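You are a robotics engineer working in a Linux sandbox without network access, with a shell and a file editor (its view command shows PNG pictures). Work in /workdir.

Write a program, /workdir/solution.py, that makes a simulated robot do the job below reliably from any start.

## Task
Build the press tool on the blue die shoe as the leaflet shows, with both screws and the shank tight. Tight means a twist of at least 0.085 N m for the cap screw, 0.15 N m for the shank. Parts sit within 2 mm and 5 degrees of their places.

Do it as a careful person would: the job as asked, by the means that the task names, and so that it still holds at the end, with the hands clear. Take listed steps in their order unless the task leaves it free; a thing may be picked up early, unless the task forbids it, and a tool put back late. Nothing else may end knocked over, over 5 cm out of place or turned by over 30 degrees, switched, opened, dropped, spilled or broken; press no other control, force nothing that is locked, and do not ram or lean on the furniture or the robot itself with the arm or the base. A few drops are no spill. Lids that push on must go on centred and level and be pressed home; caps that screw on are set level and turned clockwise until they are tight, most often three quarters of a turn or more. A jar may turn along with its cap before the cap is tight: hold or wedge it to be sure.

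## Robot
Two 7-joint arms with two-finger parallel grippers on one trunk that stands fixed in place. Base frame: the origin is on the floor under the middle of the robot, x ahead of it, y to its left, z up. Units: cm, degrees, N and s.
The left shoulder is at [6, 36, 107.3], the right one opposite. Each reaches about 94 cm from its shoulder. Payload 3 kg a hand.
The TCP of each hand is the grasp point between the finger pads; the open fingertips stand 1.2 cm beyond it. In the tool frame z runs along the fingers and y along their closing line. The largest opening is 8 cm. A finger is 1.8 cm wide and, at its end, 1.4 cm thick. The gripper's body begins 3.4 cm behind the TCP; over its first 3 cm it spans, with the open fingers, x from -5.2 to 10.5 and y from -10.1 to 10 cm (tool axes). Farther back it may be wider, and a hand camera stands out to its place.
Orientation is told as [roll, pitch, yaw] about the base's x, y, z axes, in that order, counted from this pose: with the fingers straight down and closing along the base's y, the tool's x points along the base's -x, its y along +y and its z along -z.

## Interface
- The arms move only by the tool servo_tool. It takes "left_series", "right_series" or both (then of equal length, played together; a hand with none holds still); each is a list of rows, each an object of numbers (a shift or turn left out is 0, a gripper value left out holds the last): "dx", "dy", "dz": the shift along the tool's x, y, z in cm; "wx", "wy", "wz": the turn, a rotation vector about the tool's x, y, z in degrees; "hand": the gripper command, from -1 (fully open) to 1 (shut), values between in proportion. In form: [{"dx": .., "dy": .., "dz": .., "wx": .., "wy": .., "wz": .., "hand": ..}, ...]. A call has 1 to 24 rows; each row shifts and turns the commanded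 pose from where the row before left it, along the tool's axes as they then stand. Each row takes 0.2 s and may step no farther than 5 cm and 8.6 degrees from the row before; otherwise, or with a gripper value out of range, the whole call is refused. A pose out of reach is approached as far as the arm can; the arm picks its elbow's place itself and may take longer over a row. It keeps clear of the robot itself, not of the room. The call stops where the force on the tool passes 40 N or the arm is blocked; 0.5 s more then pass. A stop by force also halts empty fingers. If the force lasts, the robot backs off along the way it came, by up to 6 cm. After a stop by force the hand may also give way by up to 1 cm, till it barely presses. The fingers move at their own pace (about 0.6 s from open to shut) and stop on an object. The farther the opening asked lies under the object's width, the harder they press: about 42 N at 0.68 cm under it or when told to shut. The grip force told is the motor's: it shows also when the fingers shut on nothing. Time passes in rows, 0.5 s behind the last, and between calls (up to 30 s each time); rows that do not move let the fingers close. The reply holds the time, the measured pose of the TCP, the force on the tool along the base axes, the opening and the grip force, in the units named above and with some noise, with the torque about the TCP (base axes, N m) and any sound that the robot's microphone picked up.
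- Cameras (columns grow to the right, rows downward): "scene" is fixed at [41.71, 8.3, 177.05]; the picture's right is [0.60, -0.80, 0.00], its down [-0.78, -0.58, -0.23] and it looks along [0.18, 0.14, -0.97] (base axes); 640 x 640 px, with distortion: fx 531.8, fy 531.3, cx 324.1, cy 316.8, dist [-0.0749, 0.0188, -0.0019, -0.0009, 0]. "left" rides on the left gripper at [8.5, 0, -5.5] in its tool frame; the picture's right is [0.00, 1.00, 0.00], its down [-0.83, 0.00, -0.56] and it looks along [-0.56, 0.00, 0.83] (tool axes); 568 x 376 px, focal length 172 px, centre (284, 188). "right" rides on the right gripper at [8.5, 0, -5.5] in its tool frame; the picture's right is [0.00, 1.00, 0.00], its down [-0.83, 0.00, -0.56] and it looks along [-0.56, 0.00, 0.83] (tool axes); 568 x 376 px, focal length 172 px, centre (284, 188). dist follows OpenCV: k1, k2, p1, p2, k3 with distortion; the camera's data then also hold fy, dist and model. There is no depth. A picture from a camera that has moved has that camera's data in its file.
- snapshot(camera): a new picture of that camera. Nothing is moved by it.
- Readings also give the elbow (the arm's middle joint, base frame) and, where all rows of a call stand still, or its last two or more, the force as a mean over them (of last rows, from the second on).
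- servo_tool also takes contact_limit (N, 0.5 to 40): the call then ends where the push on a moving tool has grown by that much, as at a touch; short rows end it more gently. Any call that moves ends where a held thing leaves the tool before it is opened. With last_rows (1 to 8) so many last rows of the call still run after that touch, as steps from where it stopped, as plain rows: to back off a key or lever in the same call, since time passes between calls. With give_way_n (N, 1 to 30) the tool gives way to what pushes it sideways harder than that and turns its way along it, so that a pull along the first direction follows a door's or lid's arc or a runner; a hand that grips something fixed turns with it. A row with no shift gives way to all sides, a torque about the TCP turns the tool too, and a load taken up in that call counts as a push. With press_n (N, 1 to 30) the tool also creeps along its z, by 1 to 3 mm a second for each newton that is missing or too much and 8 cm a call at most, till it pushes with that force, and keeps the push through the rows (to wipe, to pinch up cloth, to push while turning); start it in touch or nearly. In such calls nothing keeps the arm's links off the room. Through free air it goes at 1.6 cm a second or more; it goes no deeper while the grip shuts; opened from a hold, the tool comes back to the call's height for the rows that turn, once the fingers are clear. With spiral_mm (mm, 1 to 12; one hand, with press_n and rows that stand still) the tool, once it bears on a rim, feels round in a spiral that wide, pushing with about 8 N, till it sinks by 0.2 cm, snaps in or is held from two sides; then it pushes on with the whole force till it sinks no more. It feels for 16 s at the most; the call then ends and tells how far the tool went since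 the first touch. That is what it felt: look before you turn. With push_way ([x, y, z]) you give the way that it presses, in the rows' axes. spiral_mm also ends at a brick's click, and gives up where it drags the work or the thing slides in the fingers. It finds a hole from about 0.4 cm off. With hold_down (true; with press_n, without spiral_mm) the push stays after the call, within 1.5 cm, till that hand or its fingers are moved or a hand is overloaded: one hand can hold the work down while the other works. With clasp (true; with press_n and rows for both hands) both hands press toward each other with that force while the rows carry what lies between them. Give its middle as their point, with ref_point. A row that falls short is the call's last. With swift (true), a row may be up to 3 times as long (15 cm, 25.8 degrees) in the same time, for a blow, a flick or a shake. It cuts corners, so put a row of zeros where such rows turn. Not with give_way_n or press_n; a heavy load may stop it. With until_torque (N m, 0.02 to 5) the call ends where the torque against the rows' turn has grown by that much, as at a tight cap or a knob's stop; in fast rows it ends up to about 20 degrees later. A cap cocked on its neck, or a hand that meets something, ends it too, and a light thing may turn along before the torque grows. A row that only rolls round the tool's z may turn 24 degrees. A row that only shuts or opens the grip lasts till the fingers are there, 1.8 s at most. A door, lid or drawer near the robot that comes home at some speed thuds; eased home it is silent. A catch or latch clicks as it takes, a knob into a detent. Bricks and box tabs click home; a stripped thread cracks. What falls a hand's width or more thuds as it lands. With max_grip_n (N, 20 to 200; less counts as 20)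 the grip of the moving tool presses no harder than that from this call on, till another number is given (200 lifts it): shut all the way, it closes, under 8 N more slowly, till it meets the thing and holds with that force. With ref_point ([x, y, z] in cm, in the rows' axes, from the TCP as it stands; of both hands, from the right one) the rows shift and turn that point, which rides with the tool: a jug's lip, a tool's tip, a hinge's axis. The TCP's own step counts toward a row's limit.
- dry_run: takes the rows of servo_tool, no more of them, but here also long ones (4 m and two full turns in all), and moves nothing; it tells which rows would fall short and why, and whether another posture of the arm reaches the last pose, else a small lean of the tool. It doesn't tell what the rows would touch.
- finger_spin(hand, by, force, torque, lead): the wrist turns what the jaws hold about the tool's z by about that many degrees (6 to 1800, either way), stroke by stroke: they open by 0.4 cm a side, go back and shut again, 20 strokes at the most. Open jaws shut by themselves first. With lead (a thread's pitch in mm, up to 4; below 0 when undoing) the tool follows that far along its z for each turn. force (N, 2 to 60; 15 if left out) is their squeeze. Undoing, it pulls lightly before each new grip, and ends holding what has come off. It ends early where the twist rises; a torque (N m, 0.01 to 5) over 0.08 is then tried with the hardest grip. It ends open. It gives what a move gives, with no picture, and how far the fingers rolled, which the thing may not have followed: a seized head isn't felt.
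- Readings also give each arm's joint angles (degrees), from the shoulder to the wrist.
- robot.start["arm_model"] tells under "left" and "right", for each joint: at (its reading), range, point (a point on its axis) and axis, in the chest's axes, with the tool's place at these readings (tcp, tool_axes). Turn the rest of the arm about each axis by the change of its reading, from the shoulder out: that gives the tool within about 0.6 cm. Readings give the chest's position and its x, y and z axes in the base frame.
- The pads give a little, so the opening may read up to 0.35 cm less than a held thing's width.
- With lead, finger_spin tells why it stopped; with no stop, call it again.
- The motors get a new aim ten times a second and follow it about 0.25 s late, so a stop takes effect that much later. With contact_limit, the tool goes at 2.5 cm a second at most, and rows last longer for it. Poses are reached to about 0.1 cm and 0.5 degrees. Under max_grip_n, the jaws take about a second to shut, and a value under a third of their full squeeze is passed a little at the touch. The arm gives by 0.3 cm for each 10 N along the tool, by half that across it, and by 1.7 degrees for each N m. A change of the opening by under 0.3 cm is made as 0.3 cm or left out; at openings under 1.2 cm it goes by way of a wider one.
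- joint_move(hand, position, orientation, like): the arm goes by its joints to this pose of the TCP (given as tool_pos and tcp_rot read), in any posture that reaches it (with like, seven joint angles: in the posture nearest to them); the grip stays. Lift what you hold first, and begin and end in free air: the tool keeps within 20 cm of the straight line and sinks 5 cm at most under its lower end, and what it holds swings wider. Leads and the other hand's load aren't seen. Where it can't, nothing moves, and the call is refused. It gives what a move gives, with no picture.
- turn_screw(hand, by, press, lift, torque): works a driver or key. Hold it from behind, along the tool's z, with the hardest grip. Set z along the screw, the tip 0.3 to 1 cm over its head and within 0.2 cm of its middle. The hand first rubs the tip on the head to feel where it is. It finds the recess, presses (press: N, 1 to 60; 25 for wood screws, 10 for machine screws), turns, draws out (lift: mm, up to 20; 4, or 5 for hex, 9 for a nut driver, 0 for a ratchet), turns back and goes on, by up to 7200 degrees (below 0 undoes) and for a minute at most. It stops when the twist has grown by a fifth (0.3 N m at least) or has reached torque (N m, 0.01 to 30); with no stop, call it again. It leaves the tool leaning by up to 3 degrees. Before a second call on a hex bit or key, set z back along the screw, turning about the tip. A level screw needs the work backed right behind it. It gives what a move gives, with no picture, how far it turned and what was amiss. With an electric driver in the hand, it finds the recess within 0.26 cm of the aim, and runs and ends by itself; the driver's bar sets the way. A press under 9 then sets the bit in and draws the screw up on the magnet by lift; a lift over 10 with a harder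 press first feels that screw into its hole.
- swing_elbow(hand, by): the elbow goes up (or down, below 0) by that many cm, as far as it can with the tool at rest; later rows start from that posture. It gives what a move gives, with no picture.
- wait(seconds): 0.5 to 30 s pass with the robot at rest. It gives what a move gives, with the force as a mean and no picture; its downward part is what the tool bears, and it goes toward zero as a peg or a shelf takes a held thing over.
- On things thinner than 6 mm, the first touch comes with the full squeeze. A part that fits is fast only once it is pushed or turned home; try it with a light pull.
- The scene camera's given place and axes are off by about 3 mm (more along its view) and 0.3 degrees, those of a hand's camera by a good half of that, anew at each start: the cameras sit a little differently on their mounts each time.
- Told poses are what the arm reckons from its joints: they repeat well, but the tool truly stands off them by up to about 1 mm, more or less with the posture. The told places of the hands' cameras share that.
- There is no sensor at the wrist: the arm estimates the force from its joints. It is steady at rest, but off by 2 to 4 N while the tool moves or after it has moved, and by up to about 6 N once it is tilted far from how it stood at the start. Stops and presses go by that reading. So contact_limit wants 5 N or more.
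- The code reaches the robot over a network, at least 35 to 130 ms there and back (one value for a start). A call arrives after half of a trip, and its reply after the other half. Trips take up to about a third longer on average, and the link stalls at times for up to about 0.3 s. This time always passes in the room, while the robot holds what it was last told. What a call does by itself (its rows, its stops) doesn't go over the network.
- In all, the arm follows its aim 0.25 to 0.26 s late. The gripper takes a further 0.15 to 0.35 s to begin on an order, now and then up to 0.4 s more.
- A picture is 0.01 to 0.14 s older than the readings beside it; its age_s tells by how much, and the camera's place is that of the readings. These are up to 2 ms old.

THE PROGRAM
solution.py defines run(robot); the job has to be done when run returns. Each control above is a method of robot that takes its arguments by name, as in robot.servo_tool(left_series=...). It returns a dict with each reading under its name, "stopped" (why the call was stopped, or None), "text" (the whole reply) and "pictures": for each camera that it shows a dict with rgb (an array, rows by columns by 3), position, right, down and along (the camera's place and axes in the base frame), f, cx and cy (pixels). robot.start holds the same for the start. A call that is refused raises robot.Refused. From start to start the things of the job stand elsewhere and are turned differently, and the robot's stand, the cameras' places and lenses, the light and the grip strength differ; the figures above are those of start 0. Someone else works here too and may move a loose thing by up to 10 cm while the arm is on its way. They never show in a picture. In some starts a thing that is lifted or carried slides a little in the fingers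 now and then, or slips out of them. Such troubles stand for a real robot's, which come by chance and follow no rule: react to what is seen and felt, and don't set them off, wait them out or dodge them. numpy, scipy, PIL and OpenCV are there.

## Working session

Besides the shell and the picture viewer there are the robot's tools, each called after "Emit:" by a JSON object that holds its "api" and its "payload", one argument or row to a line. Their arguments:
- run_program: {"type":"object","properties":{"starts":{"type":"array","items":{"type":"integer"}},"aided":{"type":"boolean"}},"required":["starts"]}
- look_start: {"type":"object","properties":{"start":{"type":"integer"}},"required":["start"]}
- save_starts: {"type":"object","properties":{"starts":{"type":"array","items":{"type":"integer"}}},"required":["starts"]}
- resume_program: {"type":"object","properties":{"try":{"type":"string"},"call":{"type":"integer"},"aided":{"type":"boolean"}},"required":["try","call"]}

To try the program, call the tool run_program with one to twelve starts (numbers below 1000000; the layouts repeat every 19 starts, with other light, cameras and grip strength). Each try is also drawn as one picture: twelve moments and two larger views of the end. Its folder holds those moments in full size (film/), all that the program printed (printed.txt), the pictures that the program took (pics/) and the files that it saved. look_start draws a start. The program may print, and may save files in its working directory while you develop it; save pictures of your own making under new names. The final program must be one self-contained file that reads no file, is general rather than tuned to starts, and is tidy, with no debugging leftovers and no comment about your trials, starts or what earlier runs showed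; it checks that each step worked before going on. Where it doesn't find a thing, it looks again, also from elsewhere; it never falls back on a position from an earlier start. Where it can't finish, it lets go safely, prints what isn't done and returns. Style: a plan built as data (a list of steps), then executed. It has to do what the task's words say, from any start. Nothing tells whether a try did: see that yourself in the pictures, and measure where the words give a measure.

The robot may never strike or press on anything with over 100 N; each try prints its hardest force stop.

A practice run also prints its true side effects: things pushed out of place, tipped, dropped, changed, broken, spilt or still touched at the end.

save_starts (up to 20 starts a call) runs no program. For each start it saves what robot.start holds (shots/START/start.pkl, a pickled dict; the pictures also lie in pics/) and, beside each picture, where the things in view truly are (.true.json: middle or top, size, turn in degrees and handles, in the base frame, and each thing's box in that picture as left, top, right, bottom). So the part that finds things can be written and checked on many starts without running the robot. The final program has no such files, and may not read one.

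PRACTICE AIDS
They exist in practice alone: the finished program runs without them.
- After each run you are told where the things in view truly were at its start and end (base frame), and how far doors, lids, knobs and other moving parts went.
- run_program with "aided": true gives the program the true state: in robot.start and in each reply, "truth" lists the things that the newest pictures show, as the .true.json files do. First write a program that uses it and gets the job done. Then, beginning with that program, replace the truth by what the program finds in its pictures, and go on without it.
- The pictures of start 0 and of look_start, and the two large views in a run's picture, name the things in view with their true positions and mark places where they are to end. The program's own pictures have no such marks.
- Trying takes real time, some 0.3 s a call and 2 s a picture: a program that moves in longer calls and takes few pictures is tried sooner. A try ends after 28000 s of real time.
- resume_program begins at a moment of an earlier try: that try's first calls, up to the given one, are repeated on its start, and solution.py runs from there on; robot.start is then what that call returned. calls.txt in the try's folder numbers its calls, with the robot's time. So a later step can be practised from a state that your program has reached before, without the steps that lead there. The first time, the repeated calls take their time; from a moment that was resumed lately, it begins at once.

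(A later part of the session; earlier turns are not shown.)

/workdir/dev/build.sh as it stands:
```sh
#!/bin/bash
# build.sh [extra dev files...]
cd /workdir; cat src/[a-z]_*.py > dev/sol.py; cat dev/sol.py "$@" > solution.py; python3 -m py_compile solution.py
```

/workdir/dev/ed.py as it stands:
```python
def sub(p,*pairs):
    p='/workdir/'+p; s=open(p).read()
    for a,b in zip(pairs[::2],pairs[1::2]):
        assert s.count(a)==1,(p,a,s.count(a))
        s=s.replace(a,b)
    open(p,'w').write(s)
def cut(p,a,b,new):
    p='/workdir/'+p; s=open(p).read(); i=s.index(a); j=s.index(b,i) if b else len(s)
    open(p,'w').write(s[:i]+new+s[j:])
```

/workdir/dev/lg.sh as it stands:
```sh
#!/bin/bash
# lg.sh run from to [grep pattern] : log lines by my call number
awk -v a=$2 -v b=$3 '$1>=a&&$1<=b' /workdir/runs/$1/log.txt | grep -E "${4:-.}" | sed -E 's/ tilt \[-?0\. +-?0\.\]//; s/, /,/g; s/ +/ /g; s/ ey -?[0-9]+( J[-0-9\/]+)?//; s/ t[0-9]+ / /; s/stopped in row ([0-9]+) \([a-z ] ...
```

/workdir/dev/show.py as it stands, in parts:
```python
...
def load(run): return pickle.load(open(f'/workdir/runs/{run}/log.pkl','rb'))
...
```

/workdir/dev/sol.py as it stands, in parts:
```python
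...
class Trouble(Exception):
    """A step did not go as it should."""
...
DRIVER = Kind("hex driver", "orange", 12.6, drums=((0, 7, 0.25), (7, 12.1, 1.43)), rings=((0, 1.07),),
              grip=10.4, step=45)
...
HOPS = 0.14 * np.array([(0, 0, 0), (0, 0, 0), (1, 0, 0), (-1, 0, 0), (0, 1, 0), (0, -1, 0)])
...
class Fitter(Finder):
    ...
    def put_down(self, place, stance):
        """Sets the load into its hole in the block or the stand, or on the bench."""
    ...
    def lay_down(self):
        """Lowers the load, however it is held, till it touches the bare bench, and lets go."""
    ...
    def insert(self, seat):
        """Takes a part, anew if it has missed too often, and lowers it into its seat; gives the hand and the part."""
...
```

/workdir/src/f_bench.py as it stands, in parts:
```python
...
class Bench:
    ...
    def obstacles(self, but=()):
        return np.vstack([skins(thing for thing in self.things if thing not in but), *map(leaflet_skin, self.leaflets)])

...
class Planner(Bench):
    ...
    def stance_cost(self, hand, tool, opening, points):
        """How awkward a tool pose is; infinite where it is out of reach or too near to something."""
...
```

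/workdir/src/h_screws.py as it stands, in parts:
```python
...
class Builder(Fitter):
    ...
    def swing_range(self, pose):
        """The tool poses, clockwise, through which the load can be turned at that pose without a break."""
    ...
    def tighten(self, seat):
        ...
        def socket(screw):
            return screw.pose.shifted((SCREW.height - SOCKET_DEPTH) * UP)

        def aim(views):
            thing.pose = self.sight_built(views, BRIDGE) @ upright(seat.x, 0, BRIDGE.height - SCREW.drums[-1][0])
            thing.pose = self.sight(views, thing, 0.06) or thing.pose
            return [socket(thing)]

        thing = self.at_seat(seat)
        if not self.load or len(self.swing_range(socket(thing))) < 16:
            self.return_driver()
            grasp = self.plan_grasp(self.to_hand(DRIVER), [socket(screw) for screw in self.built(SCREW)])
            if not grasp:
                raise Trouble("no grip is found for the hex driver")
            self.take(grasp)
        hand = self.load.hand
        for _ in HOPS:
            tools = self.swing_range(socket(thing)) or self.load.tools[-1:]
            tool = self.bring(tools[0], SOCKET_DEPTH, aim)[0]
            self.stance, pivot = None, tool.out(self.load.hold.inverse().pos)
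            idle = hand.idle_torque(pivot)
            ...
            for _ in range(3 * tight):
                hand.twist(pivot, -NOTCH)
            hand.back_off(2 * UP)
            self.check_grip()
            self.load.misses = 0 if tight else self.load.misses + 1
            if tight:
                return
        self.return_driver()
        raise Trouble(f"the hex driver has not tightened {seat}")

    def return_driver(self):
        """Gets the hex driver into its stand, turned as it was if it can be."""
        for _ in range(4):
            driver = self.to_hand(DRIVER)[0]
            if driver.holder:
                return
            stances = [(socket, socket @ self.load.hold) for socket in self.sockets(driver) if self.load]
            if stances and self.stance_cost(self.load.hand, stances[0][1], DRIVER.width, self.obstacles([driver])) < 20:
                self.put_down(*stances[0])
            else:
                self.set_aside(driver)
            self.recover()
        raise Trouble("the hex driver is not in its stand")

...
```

```bash
cd /workdir && W=175 dev/lg.sh 040_start72 715 1800 'held hex|feel<|PRINT|fingers<|check_load<bring hex|DROP|locate' | sed 's/check_load<bring hex driver//; s/contact=[0-9]*//' | head -90
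```

```text
733 feel<take r  [57.68,-42.49,84.94] [0.3,-2.1,31.0] F [0.4,-0.4,-0.1] Tz 0.19 w 3.67 0.0 
734 fingers<take r [57.69,-42.5,84.94] [0.2,-2.1,31.0] F [0.6,-0.4,-0.2] Tz 0.18 w 2.73 33.3 
735 feel<take r  [57.6,-42.6,88.9] [0.3,-2.1,31.0] F [0.2,0.3,-3.1] Tz 0.11 w 2.73 33.2 
738 PRINT tighten the left cap screw: the right DROP
739 fingers<recover r [56.09,-4.43,97.91] [0.0,-0.5,-2.7] F [-0.3,1.0,-0.1] Tz 0.02 w 2.81 33.2 
745 fit  [742,745] [56.01 -4.44 85.18] yaw 176.9 tilt [ 0.1 -0.3] moved [ 0.03 -0.03 -0.17] sup 0.83 TRUE err [0.12 0.02 0.28] y52.0 t1
759 feel<tighten r  [56.15,-4.46,98.24] [-0.2,0.3,177.7] F [0.6,-0.2,-2.0] Tz 0.06 w 2.78 33.0 !! r7: touch
795 held hex driver [0. 0. 0.] [0. 0. 0.] TRUE err [0.01 0.08 0.45] y56.0 t2
795 fit  [792,795] [56.27 -4.66 87.65] yaw 176.7 tilt [-1.2 0.5] moved [ 0.26 -0.12 -0. ] sup 0.83 TRUE err [ 0.14 -0. 0.45] y56.0 t2
808 feel<tighten r  [56.02,-4.39,98.08] [-0.1,0.7,179.8] F [0.7,-0.3,0.4] Tz 0.01 w 2.67 33.1 !! r7: touch
845 held hex driver [0. 0. 0.] [0. 0. 0.] TRUE err [0.01 0.18 0.2 ] y65.0 t2
845 fit  [842,845] [56.07 -4.58 87.6 ] yaw 176.7 tilt [-0.8 0.6] moved [ 0.16 -0.16 0. ] sup 0.80 TRUE err [0.09 0.08 0.2 ] y65.0 t2
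858 feel<tighten r  [56.19,-4.4,98.07] [0.0,0.3,175.4] F [0.8,0.6,0.1] Tz 0.27 w 2.67 33.5 !! r6: touch
895 held hex driver [0. 0. 0.] [0. 0. 0.] TRUE err [0.04 0.2 0.24] y65.0 t2
895 fit  [892,895] [56.09 -4.5 87.54] yaw 176.8 tilt [-0.7 0.2] moved [ 0.13 -0.13 -0. ] sup 0.66 TRUE err [0.11 0.12 0.24] y65.0 t2
908 feel<tighten r  [55.89,-4.37,98.05] [-0.1,0.4,175.9] F [1.2,0.2,-1.0] Tz 0.18 w 2.67 33.3 !! r6: touch
945 held hex driver [0. 0. 0.] [0. 0. 0.] TRUE err [0.13 0.22 0.16] y65.0 t2
945 fit  [942,945] [55.73 -4.45 87.56] yaw 176.9 tilt [0.9 0.2] moved [-0.2 -0.06 -0. ] sup 0.41 TRUE err [0.03 0.17 0.16] y65.0 t2
958 feel<tighten r  [56.15,-4.5,98.04] [0.2,0.3,175.4] F [1.5,0.2,-0.9] Tz 0.05 w 2.67 33.2 !! r6: touch
995 held hex driver [0. 0. 0.] [0. 0. 0.] TRUE err [0.18 0.21 0.15] y64.0 t2
995 fit  [992,995] [55.92 -4.44 87.65] yaw 176.7 tilt [0.1 0.1] moved [-0.1 -0.03 -0. ] sup 0.43 TRUE err [0.13 0.17 0.15] y64.0 t2
1008 feel<tighten r  [56.07,-4.24,98.0] [-0.1,0.4,175.2] F [1.5,0.3,-0.1] Tz 0.17 w 2.67 33.1 !! r7: touch
1045 held hex driver [0. 0. 0.] [0. 0. 0.] TRUE err [ 0.38 -0.02 0.19] y25.0 t3
1045 fit  [1042,1045] [ 57.54 -42.14 80.5 ] yaw 137.4 tilt [ 1.5 -1. ] moved [-0.33 0.19 0.01] sup 0.52 TRUE err [0.2 0.05 0.19] y25.0 t3
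1050 feel<lower r  [58.0,-42.4,90.81] [0.0,0.2,31.0] F [1.8,1.0,-0.5] Tz 0.08 w 2.67 32.7 !! r6: touch INMISS [-0. -0.06]
1051 PRINT tighten the left cap screw: the hex driver does not go in
1052 fingers<recover r [58.01,-42.38,92.82] [0.0,0.3,31.0] F [0.3,0.6,-3.6] Tz 0.27 w 2.67 33.2 
1060 fit  [1057,1060] [55.52 -4.49 87.63] yaw 177.1 tilt [ 1.9 -0.1] moved [ 0.04 -0.06 -0.01] sup 0.46 TRUE err [0.03 0.19 0.13] y65.0 t2
1073 feel<tighten r  [56.02,-4.35,98.01] [0.0,2.5,175.6] F [0.8,-1.6,1.2] Tz 0.18 w 2.67 33.0 !! r6: touch
1110 held hex driver [0. 0. 0.] [0. 0. 0.] TRUE err [0.02 0.26 0.19] y64.0 t3
1110 fit  [1107,1110] [56.19 -4.53 87.59] yaw 176.8 tilt [-0.9 0.5] moved [ 0.14 -0.04 0. ] sup 0.36 TRUE err [0.09 0.22 0.19] y64.0 t3
1123 feel<tighten r  [56.27,-4.42,98.02] [0.1,2.6,175.4] F [0.9,0.9,1.1] Tz 0.19 w 2.67 33.1 !! r7: touch
1160 held hex driver [0. 0. 0.] [0. 0. 0.] TRUE err [0.12 0.25 0.21] y65.0 t2
1160 fit  [1157,1160] [55.85 -4.46 87.61] yaw 177.0 tilt [ 0.6 -0.1] moved [-0.22 -0.01 -0. ] sup 0.44 TRUE err [0.01 0.23 0.21] y65.0 t2
1173 feel<tighten r  [55.97,-4.37,97.99] [-0.1,2.3,175.1] F [0.3,1.5,-0.8] Tz 0.26 w 2.67 33.1 !! r6: touch
1210 held hex driver [0. 0. 0.] [0. 0. 0.] TRUE err [0.16 0.24 0.19] y65.0 t2
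1210 fit  [1207,1210] [55.82 -4.45 87.59] yaw 177.1 tilt [ 0.5 -0.3] moved [-0.15 -0.01 0. ] sup 0.42 TRUE err [0.08 0.22 0.19] y65.0 t2
1223 feel<tighten r  [56.1,-4.54,97.98] [0.0,2.5,175.6] F [1.2,-0.7,1.1] Tz 0.2 w 2.67 33.0 !! r6: touch
1260 held hex driver [0. 0. 0.] [0. 0. 0.] TRUE err [0.25 0.2 0.17] y64.0 t2
1260 fit  [1257,1260] [55.6 -4.41 87.57] yaw 176.8 tilt [ 1.6 -0.1] moved [-0.36 -0.03 0. ] sup 0.43 TRUE err [0.07 0.17 0.17] y64.0 t2
1273 feel<tighten r  [56.11,-4.24,97.99] [0.1,2.3,175.5] F [0.7,0.3,-0.3] Tz 0.03 w 2.67 33.0 !! r7: touch
1310 held hex driver [0. 0. 0.] [0. 0. 0.] TRUE err [0.24 0.22 0.08] y64.0 t3
1310 fit  [1307,1310] [55.64 -4.42 87.59] yaw 176.8 tilt [1.8 0.1] moved [-0.4 -0.01 0.01] sup 0.43 TRUE err [0.04 0.2 0.09] y64.0 t3
1323 feel<tighten r  [55.99,-4.47,97.34] [0.2,2.4,175.3] F [0.8,-2.5,3.7] Tz 0.32 w 2.67 32.7 
1360 held hex driver [0. 0. 0.] [0. 0. 0.] TRUE err [0.25 0.15 0.12] y25.0 t6
1360 fit  [1357,1360] [ 57.15 -42.21 80.64] yaw 137.6 tilt [ 4. -0.5] moved [-0.09 -0. 0.01] sup 0.39 TRUE err [0.19 0.13 0.13] y25.0 t6
1365 feel<lower r  [58.07,-42.31,90.77] [0.1,2.4,30.8] F [0.5,0.8,-0.4] Tz 0.3 w 2.67 33.0 !! r5: touch INMISS [-0. 0.02]
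1366 PRINT tighten the left cap screw: the hex driver does not go in
1367 fingers<recover r [58.08,-42.32,92.76] [0.1,2.4,30.8] F [0.2,-0.8,-2.8] Tz 0.03 w 2.67 32.7 
1374 held hex driver [0. 0. 0.] [0. 0. 0.] TRUE err [0.12 0.33 0.11] y65.0 t3
1374 fit  [1371,1374] [56.08 -4.47 87.52] yaw 177.3 tilt [-0.9 0.3] moved [ 0.14 -0.08 0.01] sup 0.45 TRUE err [0.19 0.26 0.12] y65.0 t3
1387 feel<tighten r  [56.23,-4.34,97.95] [0.0,2.5,175.3] F [0.2,-0.6,0.0] Tz 0.08 w 2.67 33.4 !! r7: touch
1424 held hex driver [0. 0. 0.] [0. 0. 0.] TRUE err [0.07 0.31 0.1 ] y65.0 t3
1424 fit  [1421,1424] [56.19 -4.47 87.61] yaw 177.1 tilt [-0.7 0.3] moved [ 0.1 -0.05 0. ] sup 0.42 TRUE err [0.12 0.26 0.11] y65.0 t3
1437 feel<tighten r  [55.97,-4.36,97.95] [0.0,2.7,174.9] F [1.0,0.6,0.6] Tz 0.05 w 2.67 33.2 !! r7: touch
1474 held hex driver [0. 0. 0.] [0. 0. 0.] TRUE err [0.09 0.22 0.1 ] y65.0 t3
1474 fit  [1471,1474] [56.19 -4.42 87.61] yaw 177.0 tilt [-0.6 0. ] moved [ 0.08 -0.04 0. ] sup 0.39 TRUE err [0.13 0.18 0.11] y65.0 t3
1487 feel<tighten r  [56.07,-4.48,97.95] [0.1,2.2,175.1] F [0.7,-1.1,-0.3] Tz 0.18 w 2.67 32.8 !! r7: touch
1524 held hex driver [0. 0. 0.] [0. 0. 0.] TRUE err [0.15 0.22 0.08] y64.0 t2
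1524 fit  [1521,1524] [55.85 -4.48 87.59] yaw 176.7 tilt [ 0.9 -0.2] moved [-0.19 -0.01 0. ] sup 0.41 TRUE err [0.05 0.2 0.08] y64.0 t2
1537 feel<tighten r  [56.16,-4.25,97.97] [-0.1,2.2,175.2] F [-0.3,-0.5,1.2] Tz 0.13 w 2.67 33.4 !! r7: touch
1574 held hex driver [0. 0. 0.] [0. 0. 0.] TRUE err [0.18 0.23 0.13] y65.0 t2
1574 fit  [1571,1574] [55.63 -4.36 87.64] yaw 177.0 tilt [ 1.6 -0.2] moved [-0.35 -0. 0.01] sup 0.48 TRUE err [0. 0.22 0.13] y65.0 t2
1587 feel<tighten r  [56.15,-4.39,97.95] [-0.1,2.3,175.2] F [0.4,-0.2,-0.8] Tz 0.22 w 2.67 33.0 !! r7: touch
1624 held hex driver [0. 0. 0.] [0. 0. 0.] TRUE err [0.2 0.24 0.06] y64.0 t2
1624 fit  [1621,1624] [55.65 -4.36 87.57] yaw 176.6 tilt [ 1.6 -0.3] moved [-0.33 -0.02 0.01] sup 0.41 TRUE err [0.03 0.21 0.07] y64.0 t2
1637 feel<tighten r  [56.09,-4.37,97.96] [0.1,2.3,175.1] F [1.7,0.7,-0.7] Tz 0.21 w 2.67 33.3 !! r7: touch
1674 held hex driver [0. 0. 0.] [0. 0. 0.] TRUE err [0.33 0. 0.08] y25.0 t4
1674 fit  [1671,1674] [ 57.2 -42.32 80.5 ] yaw 137.6 tilt [ 3.3 -0.1] moved [-0.3 0.15 0.02] sup 0.54 TRUE err [0.16 0.07 0.09] y25.0 t4
1679 feel<lower r  [58.02,-42.55,90.76] [0.0,2.2,75.7] F [1.6,-0.6,0.3] Tz 0.28 w 2.67 33.4 !! r7: touch INMISS [-0.01 -0.04]
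1680 PRINT tighten the left cap screw: the hex driver does not go in
1681 fingers<recover r [57.96,-42.49,92.75] [0.0,2.2,75.7] F [2.2,0.2,-2.3] Tz 0.11 w 2.67 33.0 
1688 held hex driver [0. 0. 0.] [0. 0. 0.] TRUE err [-0.19 -0.16 0.11] y-115.0 t5
1688 fit  [1685,1688] [57.25 -4.49 87.56] yaw -2.8 tilt [-5.5 0.6] moved [0.26 0.03 0.03] sup 0.49 TRUE err [-0.06 -0.13 0.13] y-115.0 t5
1702 feel<tighten r  [55.98,-4.31,97.95] [0.1,2.2,175.3] F [1.1,-0.1,1.1] Tz 0.18 w 2.67 33.2 !! r6: touch
1739 held hex driver [0. 0. 0.] [0. 0. 0.] TRUE err [0.19 0.22 0.08] y64.0 t2
1739 fit  [1736,1739] [55.7 -4.46 87.59] yaw 176.8 tilt [1.3 0.1] moved [-0.28 -0.09 0.01] sup 0.50 TRUE err [0.04 0.16 0.09] y64.0 t2
1752 feel<tighten r  [56.11,-4.46,97.95] [0.0,2.3,175.0] F [1.6,-0.9,-0.3] Tz 0.18 w 2.67 32.5 !! r6: touch
1789 held hex driver [0. 0. 0.] [0. 0. 0.] TRUE err [0.31 0.16 0.07] y65.0 t2
1789 fit  [1786,1789] [55.69 -4.47 87.58] yaw 176.9 tilt [1.4 0.4] moved [-0.3 -0.12 0.01] sup 0.56 TRUE err [0.15 0.08 0.08] y65.0 t2
```

```bash
cd /workdir && python3 - <<'EOF'
import sys; sys.path.insert(0,'dev')
from ed import sub
sub('src/h_screws.py',
"""        if not self.load or len(self.swing_range(socket(thing))) < 16:
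""",
"""        if not self.load or self.load.misses >= len(HOPS) or len(self.swing_range(socket(thing))) < 16:
""",
"""                return
        self.return_driver()
        raise Trouble(f"the hex driver has not""",
"""                return
        raise Trouble(f"the hex driver has not""",
"""            if stances and self.stance_cost(self.load.hand, stances[0][1], DRIVER.width, self.obstacles([driver])) < 20:
                self.put_down(*stances[0])
""",
"""            points = self.obstacles([driver])
            if self.load and self.load.misses >= 2 * len(HOPS):
                self.lay_down()
            elif stances and self.stance_cost(self.load.hand, stances[0][1], DRIVER.width, points) < 20:
                self.put_down(*stances[0])
""")
EOF
dev/build.sh; sed -n 1,200p src/f_bench.py
```

```text
# --------------------------------------------------------------------------------------------------- knowing the bench

TALLEST = TABLE + 13.2
HIGH = TABLE + 29.0
WALL_ROOM = 17.0    # how far the TCP and the wrist stay from the wall, for the forearm's sake


class Bench:
    """What stands where, and how the hands get about between it."""

    def __init__(self, robot):
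        self.robot = robot
        self.hands = [Hand(robot, "left"), Hand(robot, "right")]
        self.chart = Chart()
        self.things = []
        self.leaflets = []
        self.shoe = None
        self.load = None    # the grasp of what a hand holds
        self.bare = None    # for each cell of the chart, how far the bare bench reaches around it
        self.wall = -50.0   # the y at which the bench ends on the right; this near until it has been seen

    def loose(self, kind):
        return [thing for thing in self.things if thing.kind is kind and not thing.built]

    def built(self, kind):
        return [thing for thing in self.things if thing.kind is kind and thing.built]

    def others(self, thing):
        return [other for other in self.things if other is not thing
                and np.linalg.norm(other.pose.pos - thing.pose.pos) < 25]

    def shift(self, thing, pose):
        """Gives a thing a new pose, and what it holds goes along."""
        for other in self.things:
            if other.holder is thing:
                other.pose = pose @ thing.pose.inverse() @ other.pose
        thing.pose = pose

    def obstacles(self, but=()):
        return np.vstack([skins(thing for thing in self.things if thing not in but), *map(leaflet_skin, self.leaflets)])

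    def overview(self, aside=0.0):
        """Pictures of the whole bench from both hands and from the scene camera."""
        views = []
        for hand in sorted(self.hands, key=lambda h: h.aim.pos[2]):
            for x in (70, 54):
                self.travel(hand, Pose(np.array([x - aside, 2 + 24 * hand.sign + aside, HIGH]), tool_axes(0)), WIDEST)
                views.append(hand.look())
        return views, View(self.robot.snapshot(camera="scene")["pictures"]["scene"])

    def survey(self, aside=0.0):
        """Finds anew all that is not built in yet."""
        views, scene = self.overview(aside)
        self.leaflets = find_leaflets(views, self.chart) or self.leaflets
        if self.shoe is None:
            for pose in find_boxes(views, SHOE, TABLE, self.chart)[:1]:
                self.shoe = Thing(SHOE, pose, built=True)
                self.things = [self.shoe] + [Thing(kind, pose @ upright(*place), True, self.shoe)
                                             for kind, place in SHOE_FIXINGS]
        green = (self.chart.paint(views, "green", TABLE)[0] > 0.5).astype(np.uint8)
        self.bare = cv2.distanceTransform(cv2.medianBlur(green, 5), cv2.DIST_L2, 3) * self.chart.cell
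        self.wall = self.chart.xy[self.bare > 3, 1].min(initial=0) - 3
        self.things = [thing for thing in self.things if thing.built]
        for pose in find_boxes(views, BLOCK, TABLE, self.chart)[:1]:
            self.add_block(views, pose)
        self.add_plates(views)
        for kind in (BUSH, SPRING):
            poses = [pose for pose in find_blobs(views + [scene], kind) if not self.taken(pose.pos)]
            self.things += [Thing(kind, pose) for pose in poses[:2 - len(self.built(kind))]]
        for pose in find_blobs(views + [scene], DRIVER)[:1]:
            view = max(views, key=lambda v: v.shows(pose.out(skin(STAND))).mean() ** 3 * v.scale(pose.pos))
            stand = Thing(STAND, search([view], STAND, pose, 2.0, range(0, 90, 3), [Thing(DRIVER, pose)]))
            self.things += [stand, Thing(DRIVER, stand.pose @ DRIVER_IN_STAND, holder=stand)]

    def taken(self, point):
        """Whether a known flat thing covers this place."""
        return any(thing.kind.box and (np.abs(thing.pose.into(point)[:2]) < np.divide(thing.kind.box, 2)).all()
                   for thing in self.things)

    def add_block(self, views, pose):
        def stocked(block):
            return [Thing(kind, block.pose @ upright(*place), holder=block) for kind, place in BLOCK_PLACES]

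        def evidence(thing):
            return sum(edge_score([view], thing.kind, thing.pose, nudges, [thing.holder]).max() for view in near)

        near = sorted(views, key=lambda view: np.linalg.norm(view.camera.pos - pose.pos))[:2]
        nudges = np.array([(x, y, 0) for x in np.arange(-0.4, 0.5, 0.2) for y in np.arange(-0.4, 0.5, 0.2)])
        block = max((Thing(BLOCK, pose @ upright(0, 0, 0, yaw)) for yaw in (0, 180)),
                    key=lambda trial: sum(map(evidence, stocked(trial))))
        self.things.append(block)
        for kind in (PILLAR, PUNCH, SCREW, SHANK):
            stock = sorted((thing for thing in stocked(block) if thing.kind is kind), key=evidence)
            self.things += stock[len(self.built(kind)):]

    def add_plates(self, views):
        def brightness(pose):
            points = pose.out([(x, y, 1.0) for x in (-5, -2.6, 0, 2.6, 5) for y in (-1, 1)])
            return np.median(np.concatenate([sample(view.hsv, view.project(points))[view.shows(points), 2]
                                             for view in views]))

        for kinds in ((BRIDGE,), (PUNCH_PLATE, STRIPPER)):
            kinds = [kind for kind in kinds if not self.built(kind)]
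            if kinds:
                poses = [pose for pose in find_boxes(views, kinds[0], PLATE_REST, self.chart, 4)
                         if not self.taken(pose.pos)]
                self.things += [Thing(*pair) for pair in zip(kinds, sorted(poses[:len(kinds)], key=brightness))]
        for bridge in self.loose(BRIDGE):
            rest = min((bridge.pose @ upright(0, y, TABLE - PLATE_REST) for y in (-7.2, 7.2)),
                       key=lambda trial: sum(view.share("green", trial.out(skin(REST))) for view in views))
            self.things += [Thing(kind, rest @ upright(*place)) for kind, place in REST_PIECES]

    def holder_for(self, kind):
        return next(iter(self.loose(STAND if kind is DRIVER else BLOCK)), None)

    def sockets(self, thing):
        """The poses of a thing in the free holes of the block or the stand that take it."""
        holder = self.holder_for(thing.kind)
        holes = [upright(*at) for kind, at in BLOCK_PLACES if kind is thing.kind]
        holes += [DRIVER_IN_STAND] * (thing.kind is DRIVER)
        return [holder.pose @ hole for hole in holes if holder and all(
            other is thing or np.linalg.norm(other.pose.pos - holder.pose.out(hole.pos)) > 1
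            for other in self.loose(thing.kind))]

    def room_at(self, spots, thing):
        """How far the bench is bare around each spot, but for the thing."""
        bare = sample(self.bare, (spots[:, :2] - self.chart.xy[0, 0]) / self.chart.cell)
        return np.minimum(bare, KDTree(self.obstacles([thing])[:, :2]).query(spots[:, :2])[0])

    def free_spots(self, thing):
        """A few places on the bare bench near the shoe, those with the most room first."""
        spots = self.chart.points(TABLE)[::6, ::6].reshape(-1, 3)
        room = self.room_at(spots, thing)
        away = np.linalg.norm((spots[:, :2] - [60, self.shoe.pose.pos[1]]) * [1, 0.6], axis=1)
        merit = np.where((room > 4) & (spots[:, 0] > 44), np.minimum(room, 10) - (away / 9) ** 2, -np.inf)
        found = []
        while len(found) < 4 and np.isfinite(merit.max()):
            found.append(spots[merit.argmax()])
            merit[np.linalg.norm(spots - found[-1], axis=1) < 7] = -np.inf
        return found

    def load_of(self, hand):
        return self.load if self.load and self.load.hand is hand else None

    def headroom(self, hand, tools, floor=TABLE):
        """The least height of the TCP at which hand and load, placed like these tools, clear all things."""
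        def cells(points):
            return tuple(np.clip(np.round(points[:, :2] + [0, 100]).astype(int), 0, 199).T)

        load = self.load_of(hand)
        points, heights = self.obstacles([load and load.thing]), np.full((200, 200), floor)
        np.maximum.at(heights, cells(points), points[:, 2])
        heights = cv2.dilate(heights, cv2.getStructuringElement(cv2.MORPH_ELLIPSE, (7, 7)))
        body = np.vstack([box_points(*box, 3) for box in HAND_BOXES + finger_boxes(0) + finger_boxes(6)])
        carried = load.hold.into(skin(load.thing.kind)) if load else np.zeros((0, 3))
        needs = []
        for tool in map(hand.within_reach, tools):
            forearm = [arc(end - 6 * UP, 4, 8)[0] for end in hand.forearm(tool)]
            parts = np.vstack([tool.out(body), tool.out(carried) - UP, *forearm])
            needs.append((heights[cells(parts)] - parts[:, 2]).max() + tool.pos[2])
        return max(needs) + 1.5

    def travel(self, hand, goal, opening=None):
        """Up, over all that is or may be near the way, and down to the goal; an empty hand takes the opening."""
        start = hand.aim
        far = np.linalg.norm((goal.pos - start.pos)[:2]) > 10 or start.axes[:, 2] @ goal.axes[:, 2] < 0.8
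        skewed = far and hand.skewed
        height = self.headroom(hand, [start] + hand.way(start, goal, 2, 10), TALLEST if far else TABLE)
        height = max(height + 5 * skewed, start.pos[2], goal.pos[2])
        if start.pos[2] < height - 0.1:
            hand.move(hand.within_reach(Pose(np.r_[start.pos[:2], height], start.axes), 0.2))
        if skewed:
            with suppress(self.robot.Refused):
                hand.unskew()
        over = [Pose(np.r_[goal.pos[:2], height], goal.axes)] * bool(goal.pos[2] < height - 0.1)
        hand.move(*over, goal, opening=None if self.load_of(hand) else opening)

    def parking(self, hand):
        """Where a hand waits: high up at its own side, the right one clear of the wall."""
        spot = (52, 56) if hand.sign > 0 else (58, self.wall + 22)
        return Pose(np.array([*spot, HIGH + 2]), tool_axes(0))

    def make_room(self, hand):
        other = self.hands[hand.sign > 0]
        if np.linalg.norm(other.aim.pos - self.parking(other).pos) > 3:
            self.travel(other, self.parking(other))

    def apart(self, hand, point):
        """How far a point is from where the other hand waits."""
        return hand.sign * (point[1] - self.parking(self.hands[hand.sign > 0]).pos[1])

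    def hand_for(self, point):
        """A hand that reaches the point with its fingers straight down, the nearer one if both do."""
        hand = max(self.hands, key=lambda hand: (
            self.apart(hand, point) > 25, min(hand.spare_reach(Pose(point, FINGERS_DOWN)), 2.5),
            -np.linalg.norm(hand.aim.pos - point)))
        self.make_room(hand)
        return hand
```

```bash
cd /workdir && dev/build.sh && python3 dev/fake.py 0,14 0.1 0 v q | tail; awk 'length>120' solution.py | wc -l; cp solution.py bak/solution_041.py; cp -r src bak/src_041; grep -c "_STATE\|truth" solution.py
```

```text
layout 0 ok drops 0 pushes 0 calls 497 21s
layout 14 ok drops 1 pushes 0 calls 589 41s
0
0
```

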